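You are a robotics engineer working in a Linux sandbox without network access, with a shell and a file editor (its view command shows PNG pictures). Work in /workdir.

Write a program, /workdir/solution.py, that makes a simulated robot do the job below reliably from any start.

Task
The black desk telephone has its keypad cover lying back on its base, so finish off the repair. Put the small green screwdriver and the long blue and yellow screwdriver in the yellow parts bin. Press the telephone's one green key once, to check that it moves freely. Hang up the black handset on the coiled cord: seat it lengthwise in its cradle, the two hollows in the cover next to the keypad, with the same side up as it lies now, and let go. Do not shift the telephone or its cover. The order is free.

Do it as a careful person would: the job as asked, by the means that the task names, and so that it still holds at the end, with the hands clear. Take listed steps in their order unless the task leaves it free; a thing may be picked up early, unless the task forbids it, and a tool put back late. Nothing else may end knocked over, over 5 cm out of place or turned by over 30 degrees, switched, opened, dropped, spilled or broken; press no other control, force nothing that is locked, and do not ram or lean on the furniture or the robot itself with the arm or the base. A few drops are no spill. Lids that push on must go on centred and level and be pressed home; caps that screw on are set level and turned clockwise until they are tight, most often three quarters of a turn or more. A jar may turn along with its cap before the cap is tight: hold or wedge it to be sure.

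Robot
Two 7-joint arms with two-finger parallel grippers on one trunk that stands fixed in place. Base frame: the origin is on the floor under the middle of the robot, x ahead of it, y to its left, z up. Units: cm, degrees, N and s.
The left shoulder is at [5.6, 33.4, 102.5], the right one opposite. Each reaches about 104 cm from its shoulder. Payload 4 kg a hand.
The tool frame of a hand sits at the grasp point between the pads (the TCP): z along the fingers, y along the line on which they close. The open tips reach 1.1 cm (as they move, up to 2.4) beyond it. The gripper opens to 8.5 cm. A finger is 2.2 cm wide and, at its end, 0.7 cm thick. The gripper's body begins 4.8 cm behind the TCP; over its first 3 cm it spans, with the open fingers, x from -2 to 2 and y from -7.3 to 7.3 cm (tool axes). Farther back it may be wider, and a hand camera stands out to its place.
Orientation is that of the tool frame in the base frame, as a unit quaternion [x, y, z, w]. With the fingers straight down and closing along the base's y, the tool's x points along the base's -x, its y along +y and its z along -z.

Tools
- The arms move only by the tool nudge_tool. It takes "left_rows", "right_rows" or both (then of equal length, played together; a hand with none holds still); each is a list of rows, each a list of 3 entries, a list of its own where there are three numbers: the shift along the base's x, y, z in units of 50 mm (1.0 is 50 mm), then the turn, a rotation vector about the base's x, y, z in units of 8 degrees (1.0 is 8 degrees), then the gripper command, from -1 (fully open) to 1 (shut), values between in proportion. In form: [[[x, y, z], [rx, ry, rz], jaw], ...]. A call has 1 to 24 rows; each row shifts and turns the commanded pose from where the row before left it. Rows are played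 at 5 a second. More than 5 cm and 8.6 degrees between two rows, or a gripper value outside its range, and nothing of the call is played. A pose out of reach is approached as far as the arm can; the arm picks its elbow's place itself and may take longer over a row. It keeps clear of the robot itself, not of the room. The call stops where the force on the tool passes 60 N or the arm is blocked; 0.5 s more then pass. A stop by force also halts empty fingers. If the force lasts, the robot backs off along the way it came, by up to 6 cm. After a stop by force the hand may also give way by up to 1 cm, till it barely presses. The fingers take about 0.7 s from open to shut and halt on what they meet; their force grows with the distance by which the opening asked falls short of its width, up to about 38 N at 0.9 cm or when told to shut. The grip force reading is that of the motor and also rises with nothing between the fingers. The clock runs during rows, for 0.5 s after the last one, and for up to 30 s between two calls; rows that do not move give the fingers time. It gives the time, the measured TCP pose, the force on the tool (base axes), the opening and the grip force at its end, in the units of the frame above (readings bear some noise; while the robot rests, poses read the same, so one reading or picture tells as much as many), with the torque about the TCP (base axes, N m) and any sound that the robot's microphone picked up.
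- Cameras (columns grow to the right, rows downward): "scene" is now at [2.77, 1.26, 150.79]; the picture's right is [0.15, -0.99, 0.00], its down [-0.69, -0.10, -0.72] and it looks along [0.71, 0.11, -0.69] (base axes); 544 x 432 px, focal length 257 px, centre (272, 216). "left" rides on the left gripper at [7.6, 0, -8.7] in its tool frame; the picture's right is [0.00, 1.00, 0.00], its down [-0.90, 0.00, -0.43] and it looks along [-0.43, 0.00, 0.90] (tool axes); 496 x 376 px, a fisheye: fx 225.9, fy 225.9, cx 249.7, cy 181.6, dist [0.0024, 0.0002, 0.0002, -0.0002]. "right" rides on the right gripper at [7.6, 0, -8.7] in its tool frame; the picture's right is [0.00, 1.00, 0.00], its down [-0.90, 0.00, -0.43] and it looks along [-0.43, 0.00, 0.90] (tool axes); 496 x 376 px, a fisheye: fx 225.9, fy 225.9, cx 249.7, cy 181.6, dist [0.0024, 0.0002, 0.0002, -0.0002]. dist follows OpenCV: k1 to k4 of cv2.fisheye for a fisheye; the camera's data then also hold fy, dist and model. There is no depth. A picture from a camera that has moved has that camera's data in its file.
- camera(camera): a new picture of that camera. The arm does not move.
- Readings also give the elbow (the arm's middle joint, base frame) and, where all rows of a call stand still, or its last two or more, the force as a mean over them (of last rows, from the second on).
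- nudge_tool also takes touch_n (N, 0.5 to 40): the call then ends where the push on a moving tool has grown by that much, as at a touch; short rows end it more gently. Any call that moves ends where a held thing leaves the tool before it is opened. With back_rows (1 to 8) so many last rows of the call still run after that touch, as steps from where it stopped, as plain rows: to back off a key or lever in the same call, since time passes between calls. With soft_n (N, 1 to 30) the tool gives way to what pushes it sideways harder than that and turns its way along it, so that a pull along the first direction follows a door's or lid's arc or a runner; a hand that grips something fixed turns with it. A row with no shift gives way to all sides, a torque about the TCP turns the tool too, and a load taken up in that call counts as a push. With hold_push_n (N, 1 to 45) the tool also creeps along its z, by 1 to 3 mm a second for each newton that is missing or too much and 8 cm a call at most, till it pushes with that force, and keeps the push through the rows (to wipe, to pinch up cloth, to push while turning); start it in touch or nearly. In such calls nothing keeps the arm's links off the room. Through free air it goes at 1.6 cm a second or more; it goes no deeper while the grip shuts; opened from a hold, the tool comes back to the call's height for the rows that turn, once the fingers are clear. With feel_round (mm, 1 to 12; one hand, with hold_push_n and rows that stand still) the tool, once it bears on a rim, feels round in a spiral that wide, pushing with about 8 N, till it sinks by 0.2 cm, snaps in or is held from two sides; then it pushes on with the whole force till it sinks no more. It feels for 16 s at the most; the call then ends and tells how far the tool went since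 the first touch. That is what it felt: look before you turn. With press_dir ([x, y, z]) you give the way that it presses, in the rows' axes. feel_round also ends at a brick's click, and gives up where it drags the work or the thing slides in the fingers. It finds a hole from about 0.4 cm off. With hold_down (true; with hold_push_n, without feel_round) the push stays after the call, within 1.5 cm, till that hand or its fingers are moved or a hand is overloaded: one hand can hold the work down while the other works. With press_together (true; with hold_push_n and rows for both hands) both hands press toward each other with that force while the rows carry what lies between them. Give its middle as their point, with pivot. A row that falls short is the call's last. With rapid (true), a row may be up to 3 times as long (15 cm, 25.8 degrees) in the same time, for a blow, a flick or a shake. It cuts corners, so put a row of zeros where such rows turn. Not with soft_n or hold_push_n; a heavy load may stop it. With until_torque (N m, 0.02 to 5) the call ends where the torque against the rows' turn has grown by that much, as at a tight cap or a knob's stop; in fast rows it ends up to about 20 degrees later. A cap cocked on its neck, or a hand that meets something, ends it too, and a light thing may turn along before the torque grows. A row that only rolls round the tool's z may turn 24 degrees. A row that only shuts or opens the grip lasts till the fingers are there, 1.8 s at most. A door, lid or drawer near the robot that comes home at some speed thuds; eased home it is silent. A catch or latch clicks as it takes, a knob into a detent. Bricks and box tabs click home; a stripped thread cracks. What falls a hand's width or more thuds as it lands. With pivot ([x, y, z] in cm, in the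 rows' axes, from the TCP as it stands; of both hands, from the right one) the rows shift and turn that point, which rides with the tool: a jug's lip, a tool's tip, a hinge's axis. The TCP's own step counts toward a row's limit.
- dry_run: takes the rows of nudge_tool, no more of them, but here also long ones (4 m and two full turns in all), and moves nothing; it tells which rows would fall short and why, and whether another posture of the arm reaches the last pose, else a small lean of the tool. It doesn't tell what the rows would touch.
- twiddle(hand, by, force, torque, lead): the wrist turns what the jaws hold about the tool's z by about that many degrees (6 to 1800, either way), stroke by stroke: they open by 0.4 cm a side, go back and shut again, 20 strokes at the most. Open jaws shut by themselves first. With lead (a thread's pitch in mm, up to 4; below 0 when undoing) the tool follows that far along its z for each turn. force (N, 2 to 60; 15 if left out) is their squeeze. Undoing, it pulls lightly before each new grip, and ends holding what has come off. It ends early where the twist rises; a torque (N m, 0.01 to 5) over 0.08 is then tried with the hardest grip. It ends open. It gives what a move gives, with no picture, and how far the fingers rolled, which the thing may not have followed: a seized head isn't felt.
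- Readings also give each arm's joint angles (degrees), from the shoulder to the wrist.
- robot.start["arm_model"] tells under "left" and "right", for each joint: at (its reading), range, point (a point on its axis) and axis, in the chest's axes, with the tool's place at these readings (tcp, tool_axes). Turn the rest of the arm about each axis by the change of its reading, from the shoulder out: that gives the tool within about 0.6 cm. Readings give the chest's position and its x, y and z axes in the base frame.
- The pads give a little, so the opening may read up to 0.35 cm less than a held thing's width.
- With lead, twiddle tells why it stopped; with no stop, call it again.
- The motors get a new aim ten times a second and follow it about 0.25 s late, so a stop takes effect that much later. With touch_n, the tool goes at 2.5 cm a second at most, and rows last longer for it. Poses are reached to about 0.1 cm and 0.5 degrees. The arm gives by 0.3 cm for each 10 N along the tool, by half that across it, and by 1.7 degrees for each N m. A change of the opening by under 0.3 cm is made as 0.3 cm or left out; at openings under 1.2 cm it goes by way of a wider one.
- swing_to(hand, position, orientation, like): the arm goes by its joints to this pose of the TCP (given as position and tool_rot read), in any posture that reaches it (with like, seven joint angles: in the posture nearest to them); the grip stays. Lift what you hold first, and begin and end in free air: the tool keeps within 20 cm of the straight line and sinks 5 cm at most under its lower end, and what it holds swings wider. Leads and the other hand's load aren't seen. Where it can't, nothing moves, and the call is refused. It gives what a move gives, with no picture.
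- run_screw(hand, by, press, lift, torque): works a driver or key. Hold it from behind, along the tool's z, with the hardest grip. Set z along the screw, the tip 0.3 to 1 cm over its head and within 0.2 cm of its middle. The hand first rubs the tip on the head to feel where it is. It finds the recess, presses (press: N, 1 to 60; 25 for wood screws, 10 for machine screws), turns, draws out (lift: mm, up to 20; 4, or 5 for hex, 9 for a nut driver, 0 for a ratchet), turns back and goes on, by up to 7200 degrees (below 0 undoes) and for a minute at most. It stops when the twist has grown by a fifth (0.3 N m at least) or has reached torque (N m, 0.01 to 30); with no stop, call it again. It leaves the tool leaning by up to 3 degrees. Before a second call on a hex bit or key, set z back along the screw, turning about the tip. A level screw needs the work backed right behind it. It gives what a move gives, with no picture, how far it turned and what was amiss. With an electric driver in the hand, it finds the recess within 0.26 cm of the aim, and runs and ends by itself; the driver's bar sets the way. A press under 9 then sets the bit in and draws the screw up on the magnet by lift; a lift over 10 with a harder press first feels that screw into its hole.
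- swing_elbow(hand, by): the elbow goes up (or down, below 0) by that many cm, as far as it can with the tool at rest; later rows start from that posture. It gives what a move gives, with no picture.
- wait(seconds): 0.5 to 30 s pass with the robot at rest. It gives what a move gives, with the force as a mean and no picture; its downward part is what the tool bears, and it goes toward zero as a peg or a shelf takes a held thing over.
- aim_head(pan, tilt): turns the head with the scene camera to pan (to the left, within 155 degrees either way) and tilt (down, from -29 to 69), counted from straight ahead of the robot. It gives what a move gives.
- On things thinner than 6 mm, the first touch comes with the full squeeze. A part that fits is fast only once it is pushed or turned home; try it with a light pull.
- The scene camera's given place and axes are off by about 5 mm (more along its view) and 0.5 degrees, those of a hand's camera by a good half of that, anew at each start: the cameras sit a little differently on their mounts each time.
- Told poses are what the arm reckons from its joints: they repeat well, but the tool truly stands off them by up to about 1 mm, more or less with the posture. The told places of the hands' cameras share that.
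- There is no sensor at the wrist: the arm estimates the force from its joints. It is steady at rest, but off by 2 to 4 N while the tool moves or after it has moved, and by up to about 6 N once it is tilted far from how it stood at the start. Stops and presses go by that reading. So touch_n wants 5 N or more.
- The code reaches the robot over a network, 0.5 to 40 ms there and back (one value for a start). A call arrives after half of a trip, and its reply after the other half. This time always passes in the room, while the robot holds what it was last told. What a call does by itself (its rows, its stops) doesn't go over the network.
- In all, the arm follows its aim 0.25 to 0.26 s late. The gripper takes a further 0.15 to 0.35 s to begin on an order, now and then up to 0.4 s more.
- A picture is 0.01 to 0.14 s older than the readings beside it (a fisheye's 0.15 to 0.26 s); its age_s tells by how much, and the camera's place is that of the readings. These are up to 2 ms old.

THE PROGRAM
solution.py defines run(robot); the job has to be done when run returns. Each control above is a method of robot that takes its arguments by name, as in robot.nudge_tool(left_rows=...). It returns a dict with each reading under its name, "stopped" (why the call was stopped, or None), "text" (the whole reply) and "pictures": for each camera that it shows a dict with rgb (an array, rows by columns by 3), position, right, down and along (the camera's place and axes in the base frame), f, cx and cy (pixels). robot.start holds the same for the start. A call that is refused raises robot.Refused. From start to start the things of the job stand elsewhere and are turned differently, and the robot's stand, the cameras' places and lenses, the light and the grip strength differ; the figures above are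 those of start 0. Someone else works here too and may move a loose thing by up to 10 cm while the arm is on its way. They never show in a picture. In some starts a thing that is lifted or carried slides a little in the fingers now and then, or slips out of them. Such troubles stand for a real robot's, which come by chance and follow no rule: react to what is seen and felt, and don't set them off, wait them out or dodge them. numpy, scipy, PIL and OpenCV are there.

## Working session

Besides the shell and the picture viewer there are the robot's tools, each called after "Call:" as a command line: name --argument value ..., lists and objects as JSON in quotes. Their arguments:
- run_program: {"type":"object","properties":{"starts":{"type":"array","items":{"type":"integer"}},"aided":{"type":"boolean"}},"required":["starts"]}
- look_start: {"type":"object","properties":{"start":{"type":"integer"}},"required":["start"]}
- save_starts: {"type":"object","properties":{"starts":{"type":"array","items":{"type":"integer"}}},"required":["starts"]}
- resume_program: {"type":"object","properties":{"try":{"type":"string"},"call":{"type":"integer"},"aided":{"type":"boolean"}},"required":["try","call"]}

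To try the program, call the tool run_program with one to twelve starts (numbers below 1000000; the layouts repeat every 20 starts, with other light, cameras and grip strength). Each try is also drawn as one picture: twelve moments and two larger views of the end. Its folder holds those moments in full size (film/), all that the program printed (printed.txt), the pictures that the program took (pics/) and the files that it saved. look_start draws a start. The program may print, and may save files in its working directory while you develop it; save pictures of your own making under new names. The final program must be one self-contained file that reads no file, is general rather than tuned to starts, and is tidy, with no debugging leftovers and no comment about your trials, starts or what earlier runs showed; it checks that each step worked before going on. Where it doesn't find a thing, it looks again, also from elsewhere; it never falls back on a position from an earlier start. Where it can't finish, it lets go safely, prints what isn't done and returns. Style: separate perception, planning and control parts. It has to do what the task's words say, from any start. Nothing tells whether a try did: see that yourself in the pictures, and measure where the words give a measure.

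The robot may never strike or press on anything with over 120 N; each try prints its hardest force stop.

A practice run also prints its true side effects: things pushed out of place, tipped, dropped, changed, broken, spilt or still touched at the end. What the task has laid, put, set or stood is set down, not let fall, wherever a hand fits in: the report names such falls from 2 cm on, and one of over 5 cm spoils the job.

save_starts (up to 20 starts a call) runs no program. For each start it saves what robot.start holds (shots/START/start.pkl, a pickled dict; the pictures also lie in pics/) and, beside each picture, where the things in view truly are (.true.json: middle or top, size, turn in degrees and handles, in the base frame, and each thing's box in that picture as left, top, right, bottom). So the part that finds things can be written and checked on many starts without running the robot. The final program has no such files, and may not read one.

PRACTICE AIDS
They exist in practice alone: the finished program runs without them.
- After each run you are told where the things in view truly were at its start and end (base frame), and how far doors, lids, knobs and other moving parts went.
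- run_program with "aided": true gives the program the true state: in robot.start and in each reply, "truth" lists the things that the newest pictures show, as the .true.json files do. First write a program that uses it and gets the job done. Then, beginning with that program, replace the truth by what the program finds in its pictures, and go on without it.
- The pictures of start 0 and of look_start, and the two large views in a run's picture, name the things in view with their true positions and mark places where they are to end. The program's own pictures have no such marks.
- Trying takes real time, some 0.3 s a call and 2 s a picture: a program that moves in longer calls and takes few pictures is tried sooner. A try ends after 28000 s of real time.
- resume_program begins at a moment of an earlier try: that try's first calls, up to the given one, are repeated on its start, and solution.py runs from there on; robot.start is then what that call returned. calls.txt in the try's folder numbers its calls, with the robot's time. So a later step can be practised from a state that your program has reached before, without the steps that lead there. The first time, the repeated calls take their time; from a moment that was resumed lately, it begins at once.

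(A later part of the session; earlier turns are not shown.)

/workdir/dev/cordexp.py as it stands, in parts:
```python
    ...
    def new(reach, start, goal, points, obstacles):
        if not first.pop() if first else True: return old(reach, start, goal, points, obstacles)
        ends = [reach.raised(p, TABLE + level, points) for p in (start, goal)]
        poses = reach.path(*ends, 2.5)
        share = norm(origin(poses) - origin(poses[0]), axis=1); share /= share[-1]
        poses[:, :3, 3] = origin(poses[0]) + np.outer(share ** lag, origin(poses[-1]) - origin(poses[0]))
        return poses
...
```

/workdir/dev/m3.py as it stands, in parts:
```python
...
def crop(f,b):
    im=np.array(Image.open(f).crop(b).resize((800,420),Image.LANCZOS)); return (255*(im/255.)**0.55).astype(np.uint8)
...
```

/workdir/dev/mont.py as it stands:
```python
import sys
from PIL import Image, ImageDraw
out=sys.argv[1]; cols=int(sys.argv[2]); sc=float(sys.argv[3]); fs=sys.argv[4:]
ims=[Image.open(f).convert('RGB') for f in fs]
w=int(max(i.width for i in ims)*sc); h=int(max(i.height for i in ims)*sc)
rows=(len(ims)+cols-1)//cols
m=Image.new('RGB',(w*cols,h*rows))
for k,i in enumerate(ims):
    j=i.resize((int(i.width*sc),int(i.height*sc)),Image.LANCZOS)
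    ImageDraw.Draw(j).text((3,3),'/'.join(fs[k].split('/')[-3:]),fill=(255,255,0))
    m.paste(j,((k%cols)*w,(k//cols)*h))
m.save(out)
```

View /tmp/m.png

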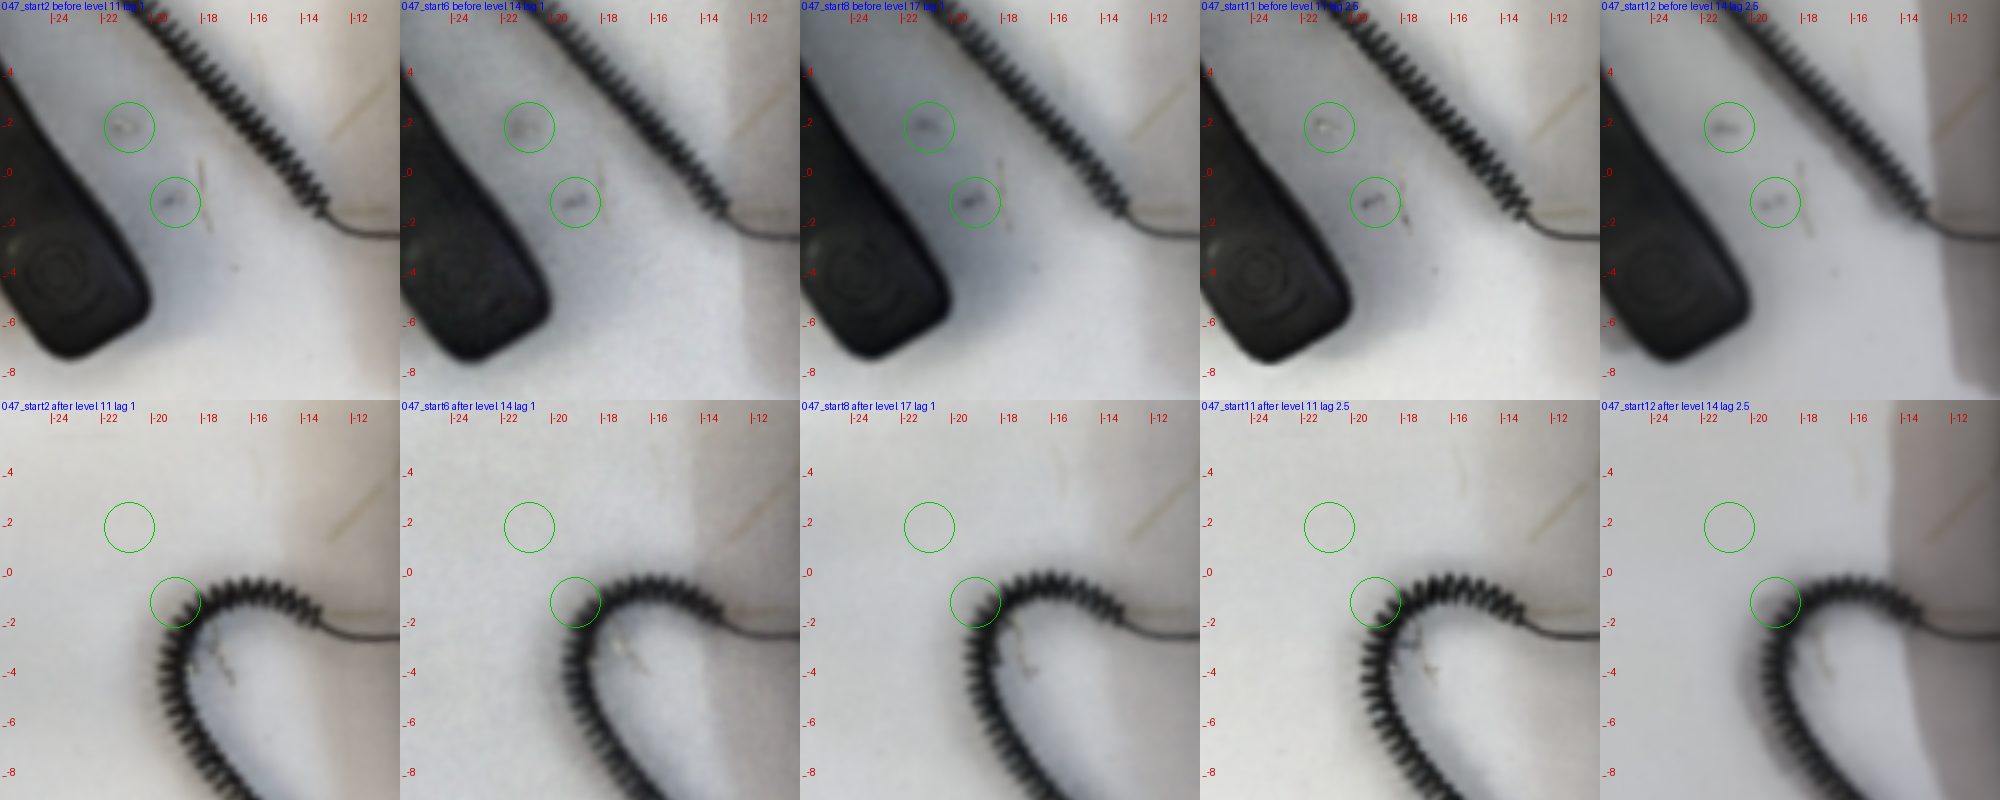

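```bash
cd /workdir && ls runs/047_start8 runs/047_start8/film runs/047_start8/pics && cat runs/047_start8/printed.txt && cat runs/047_start8/calls.txt | cut -c1-220 && python - <<'E'
from PIL import Image
ims=[Image.open(f'runs/047_start{s}/after.png').crop((140,140,280,320)).resize((420,540),Image.LANCZOS) for s in (2,6,8,11,12)]
m=Image.new('RGB',(2100,540))
for i,im in enumerate(ims): m.paste(im,(420*i,0))
m.save('/tmp/m.png')
E
```

```text
runs/047_start8:
after.png
before.png
calls.txt
film
film.png
log.txt
pics
printed.txt
solution.py

runs/047_start8/film:
00_0s.png
01_25s.png
02_33s.png
03_48s.png
04_68s.png
05_80s.png
06_90s.png
07_105s.png
08_121s.png
09_137s.png
10_153s.png
11_163s.png

runs/047_start8/pics:
000_left.json
000_left.png
000_right.json
000_right.png
000_scene.json
000_scene.png
007_scene.json
007_scene.png
011_left.json
011_left.png
015_left.json
015_left.png
019_left.json
019_left.png
024_right.json
024_right.png
028_right.json
028_right.png
032_right.json
032_right.png
036_right.json
036_right.png
042_left.json
042_left.png
045_left.json
045_left.png
049_left.json
049_left.png
054_left.json
054_left.png
059_left.json
059_left.png
071_left.json
071_left.png
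092_left.json
092_left.png
096_left.json
096_left.png
level 17 lag 1
1 2.2 s nudge_tool
2 12.4 s swing_to
3 14.5 s nudge_tool
4 24.9 s swing_to
5 24.9 s camera
6 33.0 s swing_to
7 34.0 s wait
8 34.0 s camera
9 42.3 s swing_to
10 43.3 s wait
11 43.3 s camera
12 47.5 s swing_to
13 48.5 s wait
14 48.6 s camera
15 52.4 s swing_to
16 56.8 s swing_to
17 57.8 s wait
18 57.8 s camera
19 68.0 s swing_to
20 69.0 s wait
21 69.0 s camera
22 74.5 s swing_to
23 75.5 s wait
24 75.5 s camera
25 79.5 s swing_to
26 80.5 s wait
27 80.5 s camera
28 85.0 s swing_to
29 89.1 s swing_to
30 90.1 s wait
31 90.1 s camera
32 91.2 s swing_to
33 92.2 s wait
34 92.3 s camera
35 98.8 s swing_to
36 99.8 s wait
37 99.8 s camera
38 103.2 s nudge_tool
39 104.7 s nudge_tool
40 105.7 s wait
41 105.7 s camera
42 108.5 s nudge_tool
43 113.6 s nudge_tool
44 114.6 s wait
45 114.6 s camera
46 115.6 s nudge_tool
47 117.3 s nudge_tool
48 119.2 s nudge_tool
49 120.9 s nudge_tool
50 125.0 s nudge_tool
51 127.9 s nudge_tool
52 129.2 s swing_elbow
53 130.7 s nudge_tool
54 131.7 s wait
55 131.7 s camera
56 133.8 s nudge_tool
57 137.5 s nudge_tool
58 138.6 s nudge_tool
59 139.7 s nudge_tool
60 140.8 s nudge_tool
61 141.9 s nudge_tool
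62 143.0 s nudge_tool
63 144.1 s nudge_tool
64 145.2 s nudge_tool
65 146.3 s nudge_tool
66 147.4 s nudge_tool
67 148.5 s nudge_tool
68 150.0 s nudge_tool
69 152.9 s nudge_tool
70 154.4 s nudge_tool
71 159.2 s swing_to
72 160.2 s wait
73 160.2 s camera
74 162.5 s swing_to
75 163.5 s wait
76 163.5 s camera
```

View /tmp/m.png

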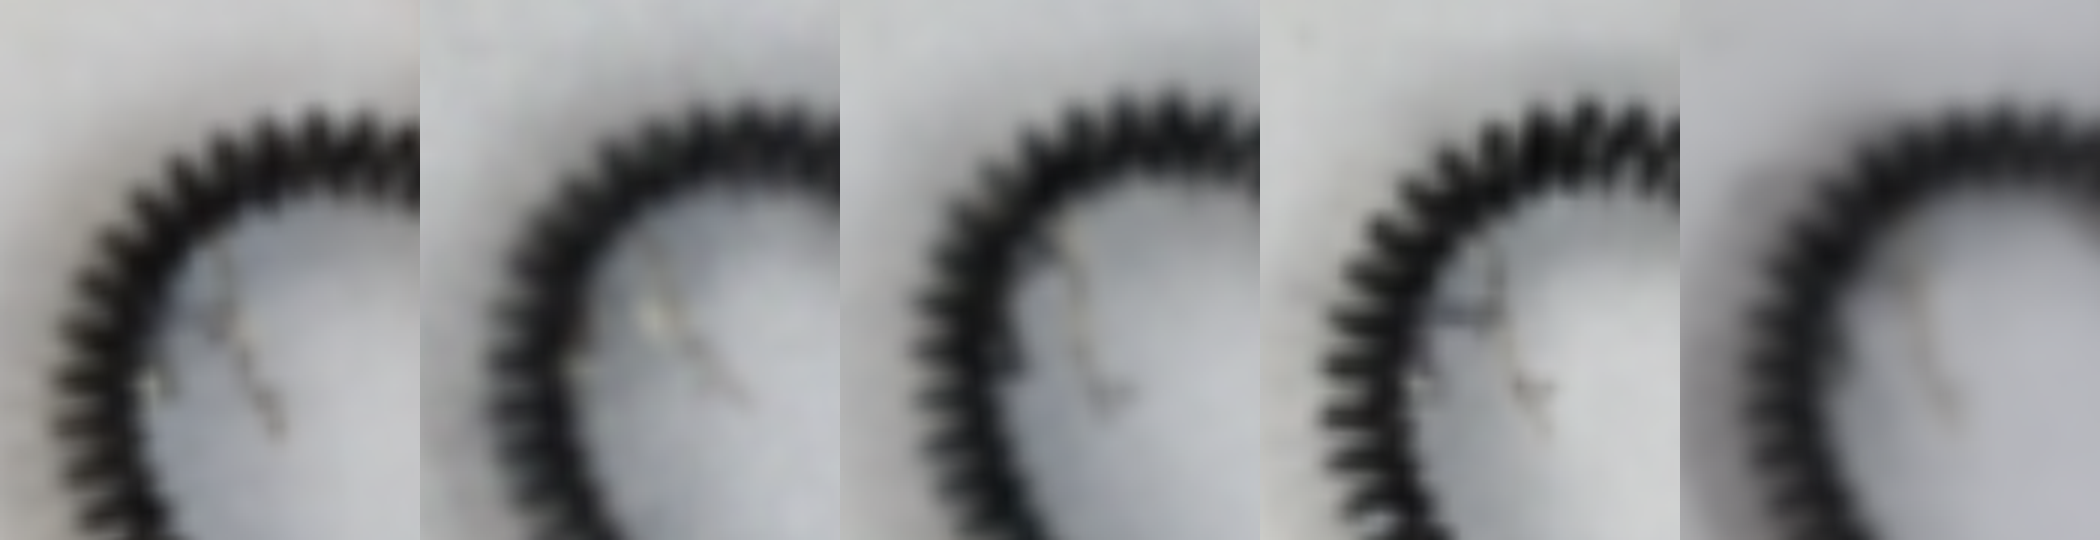

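```bash
cd /workdir && for s in 2 6 11 12; do ls runs/047_start$s/film | tr '\n' ' '; echo; done; cat runs/047_start8/log.txt | sed -n 38,60p | cut -c1-260; python dev/mont.py /tmp/m.png 2 1 runs/047_start8/film/07_105s.png runs/047_start8/film/08_121s.png runs/047_start8/film/09_137s.png runs/047_start8/film/11_163s.png
```

```text
00_0s.png 01_25s.png 02_33s.png 03_48s.png 04_68s.png 05_80s.png 06_90s.png 07_105s.png 08_120s.png 09_137s.png 10_153s.png 11_162s.png 
00_0s.png 01_24s.png 02_32s.png 03_46s.png 04_66s.png 05_79s.png 06_87s.png 07_103s.png 08_118s.png 09_134s.png 10_150s.png 11_159s.png 
00_0s.png 01_23s.png 02_31s.png 03_45s.png 04_66s.png 05_78s.png 06_87s.png 07_102s.png 08_116s.png 09_132s.png 10_148s.png 11_159s.png 
00_0s.png 01_24s.png 02_32s.png 03_47s.png 04_67s.png 05_79s.png 06_90s.png 07_104s.png 08_120s.png 09_136s.png 10_152s.png 11_161s.png 
    #22 swing_to R t=74 at [51.12, -15.21, 103.54] F [1.1, -1.1, -1.5] w 8.51 j3 2
    #24 camera right
    > measure_keypad right View
        phone (54.36 -9.27 75.00|yaw -45.1 pitch -0.0) keys 17 {'left': [0.04, 0.04, -0.02, -0.29, 0.42, -0.06], 'right': [-0.16, -0.07, -0.04, 0.22, 0.01, -0.04]}
    < measure_keypad True
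> check_bin
  #25 swing_to R t=80 at [56.31, 24.45, 99.86] F [-0.4, -0.6, -2.0] w 8.51 j3 -2
  #27 camera right
    locate parts bin (58.74 27.77 75.00|yaw -44.9 pitch -0.0)
    locate blue screwdriver None
    locate green screwdriver None
    in bin []
#28 swing_to R t=85 at [26.05, -26.07, 118.0] F [0.0, -0.1, -2.1] w 8.51 j3 2
#29 swing_to L t=89 at [38.88, 4.6, 95.42] F [-1.1, -0.1, 1.7] w 8.51 j3 -4
#31 camera left
> hang_up
  > pick_up handset function
    > hover_over handset function
      > find handset
        #32 swing_to L t=91 at [38.07, 10.52, 95.43] F [-0.4, -1.2, 0.6] w 8.51 j3 -2
        #34 camera left
          locate handset (37.24 10.54 78.00|yaw -104.5 pitch -0.0)
          locate parts bin (57.00 26.25 75.00|yaw -44.9 pitch -0.0)
```

View /tmp/m.png

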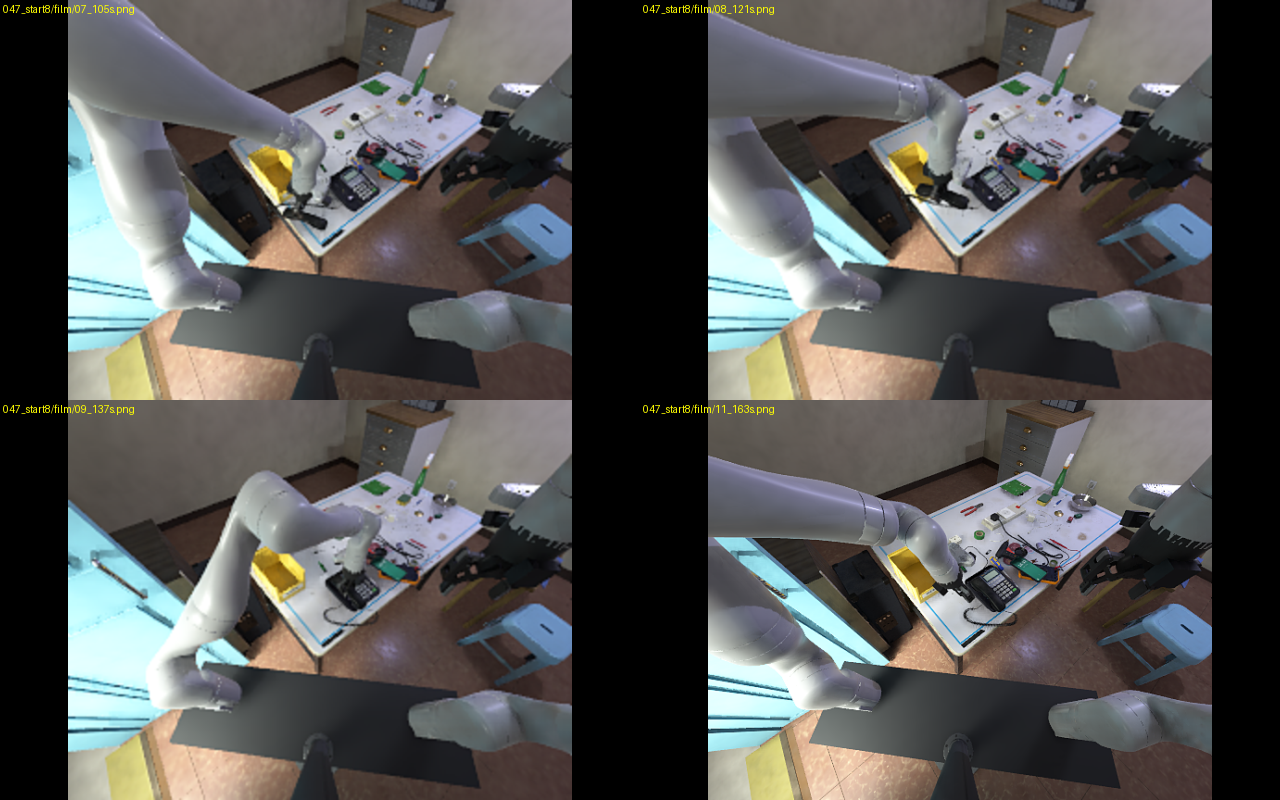

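```bash
cd /workdir && cat src/f_job.py
```

```text
# ======================================================================================
# The job
# ======================================================================================

ROUNDS = 3
TRIES = 4
HANDOVER_COST = 3.0  # of laying a screwdriver down on its way to the bin and taking it anew


class Job:
    def __init__(self, robot):
        self.robot, readings = robot, dict(robot.start)
        self.arms = {side: Arm(robot, side, readings) for side in ("left", "right")}
        self.reaches = [arm.reach for arm in self.arms.values()]
        self.scene = Scene()
        self.load = None
        self.failed_grasps = []
        self.laid_in_bin, self.seen_in_bin = set(), set()
        self.key_pressed = self.hung_up = False

    # ---- looking ----

    def bring(self, side, pose):
        """Swings one hand to a pose above the bench, with the other one parked."""
        for arm in self.arms.values():
            if arm.side != side:
                arm.park()
        arm = self.arms[side]
        arm.withdraw()
        if not within(arm.pose, pose, 1.0, 1.0):
            arm.swing(pose)
        return arm

    def look_at(self, target, solid, reaches=None, **wishes):
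        """Points a hand's camera at a spot, past all but the thing looked for; returns the arm and its picture."""
        parked = [arm.side for arm in self.arms.values() if arm.parked]
        obstacles = Obstacles(self.scene, solid, inside_bin=self.scene.over(BIN, target))
        side, pose = plan_view(reaches or self.reaches, parked, target, obstacles, **wishes)
        if side is None:
            raise Setback("no hand can look there")
        arm = self.bring(side, pose)
        return arm, arm.look()

    def survey(self):
        """Gets the arms out of the head camera's way, finds the large things with it and readies the hands' cameras."""
        for arm in self.arms.values():
            arm.draw_in()
            arm.park()
        pan, tilt = self.robot.start["head pan, tilt"]
        for aside in (0, 20, -20):
            if aside:
                self.arms["left"].call("aim_head", pan=pan + aside, tilt=tilt)
            view = View(self.robot.camera(camera="scene")["pictures"]["scene"])
            if all([solid in self.scene.poses or self.scene.locate(view, solid) for solid in (PHONE, BIN, HANDSET)]):
                break
        self.require(PHONE)
        for arm in self.arms.values():
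            self.calibrate(arm)

    def find(self, solid):
        """Has a hand's camera look at a thing from close by, searching the bench if need be."""
        for spot in plan_search(self.scene, solid):
            for _ in range(2):
                try:
                    _, view = self.look_at(spot, solid)
                except Setback:
                    break
                shows = self.scene.locate(view, solid)
                self.scene.take_in(view, solid)
                if not shows:
                    break
                looked_at, spot = spot, plan_search(self.scene, solid)[0]
                if norm(spot - looked_at) < 8.0:
                    return
        raise Setback(f"the {solid.name} is not to be seen")

    def require(self, *solids):
        for solid in solids:
            if solid not in self.scene.poses:
                self.find(solid)

    def measure_keypad(self, arm, view):
        mount_errors = self.scene.measure_keypad(arm.side, view)
        for side, mount_error in (mount_errors or {}).items():
            self.arms[side].mount_error = mount_error
        return mount_errors is not None

    def calibrate(self, arm):
        """Looks at the keypad from several sides, which tells how the hand's camera sits on its mount."""
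        if arm.calibrated:
            return
        views = []
        for swivel, distance in ((-60.0, 25.0), (60.0, 25.0), (0.0, 36.0)):
            keypad = origin(self.scene.poses[PHONE] @ PHONE.KEYPAD)
            views.append(self.look_at(keypad, PHONE, [arm.reach], distance=distance, swivel=swivel)[1])
            arm.calibrated |= self.measure_keypad(arm, views[-1])
        self.scene.map_clutter(*(view.remounted(arm.mount_error) for view in views))

    # ---- taking and carrying ----

    def grasps(self, shape):
        grasps = plan_taking(self.scene, shape, self.reaches)
        for grasp in grasps:
            grasp.cost += 0.5 * sum(within(grasp.tool, failed, 0.7, 10.0) for failed in self.failed_grasps)
        return grasps

    def refine(self, arm, shape, grasp):
        """The same style of grasp by a new picture, or None if the thing is no longer there."""
        before, view = self.scene.poses[shape], arm.look()
        if not self.scene.locate(view, shape) or not within(self.scene.poses[shape], before, 2.5, 15.0):
            return None
        self.scene.locate(view, BIN)
        self.scene.map_clutter(view)
        return min((new for new in self.grasps(shape) if new.style[:3] == grasp.style[:3]),
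                   key=lambda new: new.cost + abs(new.style[3] - grasp.style[3]), default=None)

    def push_free(self, shape):
        """Pushes a screwdriver along whatever it lies too close to for a grasp."""
        on_table = shape is not HANDSET and not self.scene.in_bin(shape)
        push = plan_push(self.scene, shape, self.reaches) if on_table else Push()
        if push.side is None:
            raise Setback(f"no hand can take the {shape.name} where it lies")
        arm = self.bring(push.side, self.arms[push.side].reach.raised(push.start))
        arm.set_opening(0.0)
        arm.glide(shift(z=APPROACH) @ push.start)
        if arm.feel_toward(push.start) < 0.5 and arm.feel_toward(push.stroke @ push.start) < 2.0:
            self.scene.lay(shape, push.stroke @ self.scene.poses[shape])
        arm.withdraw()

    def hover_over(self, shape, onward_cost):
        """Brings a hand straight above a thing; returns the grasp, or None if it has to be planned anew."""
        self.find(shape)
        grasp, _ = choose_grasp(self.grasps(shape), onward_cost)
        if grasp is None:
            self.push_free(shape)
            return None
        arm = self.arms[grasp.side]
        self.calibrate(arm)
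        self.bring(arm.side, arm.reach.raised(grasp.tool))
        for _ in range(1 if grasp.on_shaft else 2):  # fingers that are nearly shut would hide the handle
            if (grasp := self.refine(arm, shape, grasp)) is None:
                return None
            arm.set_opening(grasp.opening)
            arm.glide(shift(z=OVER_RIM if self.scene.in_bin(shape) else APPROACH) @ grasp.tool)
        return grasp

    def close_on(self, shape, grasp):
        """Goes down around a thing and shuts the fingers; returns whether they hold it."""
        arm, expected = self.arms[grasp.side], self.scene.poses[shape]
        if arm.feel_toward(grasp.entering(grasp.opening)) > 0.45:
            self.failed_grasps.append(grasp.tool)
            return False
        seen, fit = refit_lying(arm.look(), shape, expected)
        hard_to_see = grasp.on_shaft or self.scene.on_phone(shape)
        if not hard_to_see and (fit < 0.45 or apart(seen, expected)[0] > 1.3):
            self.failed_grasps.append(grasp.tool)
            return False
        for opening in np.arange(grasp.opening - 1.2, grasp.width + 1.4, -1.2):
            arm.glide(min(arm.aim, grasp.entering(opening), key=lambda pose: -origin(pose)[2]))
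            arm.set_opening(opening)
            arm.glide(grasp.entering(opening))
        arm.glide(grasp.tool)
        arm.set_opening(0.0)
        if abs(arm.width - grasp.width) < min(0.5, 0.6 * grasp.width):
            return True
        self.failed_grasps.append(grasp.tool)
        arm.set_opening(grasp.opening)
        return False

    def pick_up(self, shape, onward_cost):
        for _ in range(TRIES):
            grasp = self.hover_over(shape, onward_cost)
            if grasp is None or not self.close_on(shape, grasp):
                continue
            arm = self.arms[grasp.side]
            in_the_open = None if shape is HANDSET else plan_drag(self.scene, shape, grasp, arm.reach)
            self.load, pose = Load(arm, shape, grasp), self.scene.poses.pop(shape)
            if in_the_open is None:
                arm.glide(way_up(self.scene, shape, pose) @ grasp.tool, 1.5)
                return
            arm.feel_toward(in_the_open)
            self.let_go(NARROW_GAP)
        raise Setback(f"the fingers did not get hold of the {shape.name}")

    def look_at_load(self):
        """Sees how the thing now sits in the fingers; returns the picture without it."""
        load = self.load
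        view = load.arm.look()
        behind = self.scene.pieces(PHONE) if load.shape is HANDSET else []
        pose, fit = fit_held(view.without(behind), load.shape, load.pose, load.grasp.style[1])
        if not load.gripped or fit < 0.25:
            raise Setback(f"the {load.shape.name} is not in the fingers as it was taken")
        if fit > 0.55:
            load.grasp.hold = inv(load.arm.pose) @ pose
        return view.without(pieces_of(load.shape, load.pose))

    def carry(self, goal):
        arm = self.load.arm
        poses = plan_carry(arm.reach, arm.aim, goal, self.load.points, Obstacles(self.scene))
        arm.glide(poses[0], 2.0)
        arm.travel(poses[1:])
        arm.glide(goal, 2.0)

    def let_go(self, gap=RELEASE_GAP):
        load, self.load = self.load, None
        self.scene.lay(load.shape, load.pose)
        load.arm.set_opening(load.grasp.width + gap)
        load.arm.withdraw()

    def lay_on_table(self, tool):
        self.carry(shift(z=APPROACH) @ tool)
        self.load.arm.feel_toward(tool)
        self.let_go()

    def recover(self):
        """After a setback: a thing still in the hand goes back to where it was taken, and the hands go up."""
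        if (load := self.load) is not None:
            load.arm.call("wait", seconds=1.0)
            self.failed_grasps.append(load.grasp.tool)
            with contextlib.suppress(Setback):
                if load.gripped:
                    self.lay_on_table(load.grasp.tool)
            with contextlib.suppress(Setback):
                if self.load is not None and load.gripped:
                    load.arm.feel_toward(shift(z=TABLE - lowest(load.arm.aim, load.points)) @ load.arm.aim)
            if self.load is not None:
                self.let_go()
        for arm in self.arms.values():
            arm.withdraw()

    # ---- the key ----

    def press_key(self):
        self.require(PHONE)
        side, on_key = plan_press(self.scene.poses[PHONE], self.reaches, Obstacles(self.scene, PHONE))
        if side is None:
            raise Setback("the green key is out of reach")
        arm = self.arms[side]
        self.calibrate(arm)

        def over_key(height):
            return self.scene.poses[PHONE] @ PHONE.GREEN_KEY @ shift(z=height) @ on_key

        self.bring(side, arm.reach.raised(over_key(0.0)))
        arm.glide(over_key(5.0))
        if not (arm.calibrated and self.measure_keypad(arm, arm.look())):
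            raise Setback("the keypad does not show from close by")
        arm.set_opening(0.0)
        arm.glide(over_key(0.6), 1.5)
        inward = origin(over_key(-1.0)) - origin(over_key(0.0))
        self.key_pressed = arm.press(over_key(0.0), inward, np.arange(-0.15, 1.0, 0.15), 8.0)
        arm.withdraw()
        if not self.key_pressed:
            raise Setback("the green key did not click")

    # ---- the screwdrivers ----

    def into_bin(self, shape, grasp, near=None):
        return plan_into_bin(self.scene, shape, grasp, self.arms[grasp.side].reach, near)

    def lower_into_bin(self, dearest):
        """Returns whether the screwdriver was laid in the bin; if not, it is still in the hand."""
        load, arm = self.load, self.load.arm
        self.look_at_load()
        plan = self.into_bin(load.shape, load.grasp)
        if plan.cost > dearest:
            return False
        self.carry(plan.above)
        for attempt in range(TRIES):
            if not self.scene.locate(self.look_at_load(), BIN):
                return False
            before, plan = plan, self.into_bin(load.shape, load.grasp, plan.tool)
            if plan.cost > dearest + 1.5:
                return False
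            self.carry(plan.above)
            if not within(plan.tool, before.tool, 3.0, 15.0):
                continue
            past_ledge = shift(z=APPROACH - OVER_RIM) @ plan.above
            if (all(arm.feel_toward(pose) < 0.5 for pose in (past_ledge, shift(z=APPROACH) @ plan.tool))
                    and arm.feel_toward(plan.tool) < 1.4 + 0.5 * attempt):
                self.let_go()
                return True
            arm.glide(shift(z=max(origin(past_ledge)[2] - origin(arm.aim)[2], 0.0)) @ arm.aim, 1.0)
            arm.glide(past_ledge, 1.0)
            arm.glide(plan.above, 1.0)
        return False

    def hand_over(self):
        """Lays the screwdriver on the table in such a way that a new grasp gets it into the bin."""
        load, obstacles, costs = self.load, Obstacles(self.scene), {}

        def to_bin(grasp):
            if grasp.style not in costs:
                costs[grasp.style] = self.into_bin(load.shape, grasp).cost
            return costs[grasp.style]

        def onward_cost(lying):
            return choose_grasp(plan_grasps(load.shape, lying, self.reaches, obstacles, PLAIN_FIT), to_bin)[1]

        plan = plan_onto_table(self.scene, load.shape, load.grasp, load.arm.reach, onward_cost)
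        if plan.tool is None:
            raise Setback(f"there is no room to lay the {load.shape.name} down")
        self.lay_on_table(plan.tool)

    def check_bin(self):
        for _ in range(2):
            _, view = self.look_at(origin(self.scene.poses[BIN]), BIN, distance=36.0)
            if self.scene.locate(view, BIN):
                self.scene.take_in(view, BIN)
                self.seen_in_bin = self.scene.look_into_bin(view)
                self.laid_in_bin &= self.seen_in_bin
                return
            self.find(BIN)
        raise Setback("the inside of the bin is not to be seen")

    def stowed(self, shape):
        return shape in self.laid_in_bin & self.seen_in_bin

    def stow(self, shape):
        """Lays a screwdriver in the bin; one that has merely dropped in may be propped up, and is taken anew."""
        self.require(PHONE, BIN)
        for dearest in HANDOVER_COST + np.arange(TRIES + 1):
            self.check_bin()
            if self.stowed(shape):
                return
            self.pick_up(shape, lambda grasp, most=dearest: min(self.into_bin(shape, grasp).cost, most))
            if self.lower_into_bin(dearest + 0.5):
                self.laid_in_bin.add(shape)
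            else:
                self.hand_over()
        raise Setback(f"the {shape.name} does not go into the bin")

    # ---- the handset ----

    def onto_cradle(self, grasp):
        obstacles = Obstacles(self.scene, HANDSET, clutter_weight=0.0)
        return plan_onto_cradle(grasp, self.arms[grasp.side].reach, self.scene.poses[PHONE], obstacles)

    def seat_handset(self, tool):
        """Sets the handset down and loosens the grip; if the hook is not down then, it is gripped again."""
        arm, clicks = self.load.arm, self.load.arm.clicks
        if arm.feel_toward(shift(z=2.0) @ tool) > 0.3:
            return False
        arm.press(tool, np.array((0.0, 0.0, -1.0)), np.arange(-1.6, 1.3, 0.2), 6.0)
        if origin(arm.pose)[2] > origin(tool)[2] + 0.5:
            return False
        arm.set_opening(self.load.grasp.width + RELEASE_GAP)
        hook_down = (arm.clicks - clicks) % 2 == 1
        if not hook_down:
            arm.set_opening(0.0)
        return hook_down

    def hang_up(self):
        self.require(PHONE)
        self.pick_up(HANDSET, lambda grasp: self.onto_cradle(grasp).cost)
        load, arm = self.load, self.load.arm
        for _ in range(TRIES):
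            # Beside the telephone the handset stands out against the table, and the keypad shows.
            beside = shift(*(-11.0 * self.scene.poses[PHONE][:3, 0]))
            self.carry(beside @ self.onto_cradle(load.grasp).above)
            self.measure_keypad(arm, self.look_at_load())
            plan = self.onto_cradle(load.grasp)
            self.carry(plan.above)
            if self.seat_handset(plan.tool):
                self.let_go()
                self.scene.poses[HANDSET] = plan.thing
                return self.check_cradle()
            arm.glide(plan.above, 1.5)
        raise Setback("the handset did not settle on the hook")

    def check_cradle(self):
        for swivel in (0.0, 45.0, -45.0):
            keypad = origin(self.scene.poses[PHONE] @ PHONE.KEYPAD)
            arm, view = self.look_at(keypad, PHONE, distance=28.0, swivel=swivel)
            if self.measure_keypad(arm, view) and shows_hung_up(view, self.scene.poses[PHONE]):
                self.hung_up = True
                return
        raise Setback("the handset does not show in the cradle")

    # ---- all of it ----

    def open_steps(self):
        steps = (("press the green key", self.key_pressed, self.press_key),
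                 ("put the green screwdriver in the bin", self.stowed(GREEN), lambda: self.stow(GREEN)),
                 ("put the blue screwdriver in the bin", self.stowed(BLUE), lambda: self.stow(BLUE)),
                 ("hang up the handset", self.hung_up, self.hang_up))
        return {name: step for name, done, step in steps if not done}

    def attempt(self, name, step):
        """Returns whether a step ran through; after a setback the hands are empty and clear again."""
        try:
            step()
            return True
        except (Setback, ValueError, LookupError, cv2.error) as setback:
            print(f"Could not {name}: {setback}")
            with contextlib.suppress(Setback):
                self.recover()
            return False

    def work(self):
        self.attempt("survey the bench", self.survey)
        for _ in range(ROUNDS):
            for name, step in self.open_steps().items():
                any(self.attempt(name, step) for _ in range(3))
        for arm in self.arms.values():
            self.attempt("park an arm", arm.park)
        print("Not done: " + "; ".join(self.open_steps()) if self.open_steps() else "Done.")


def run(robot):
    Job(robot).work()
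```

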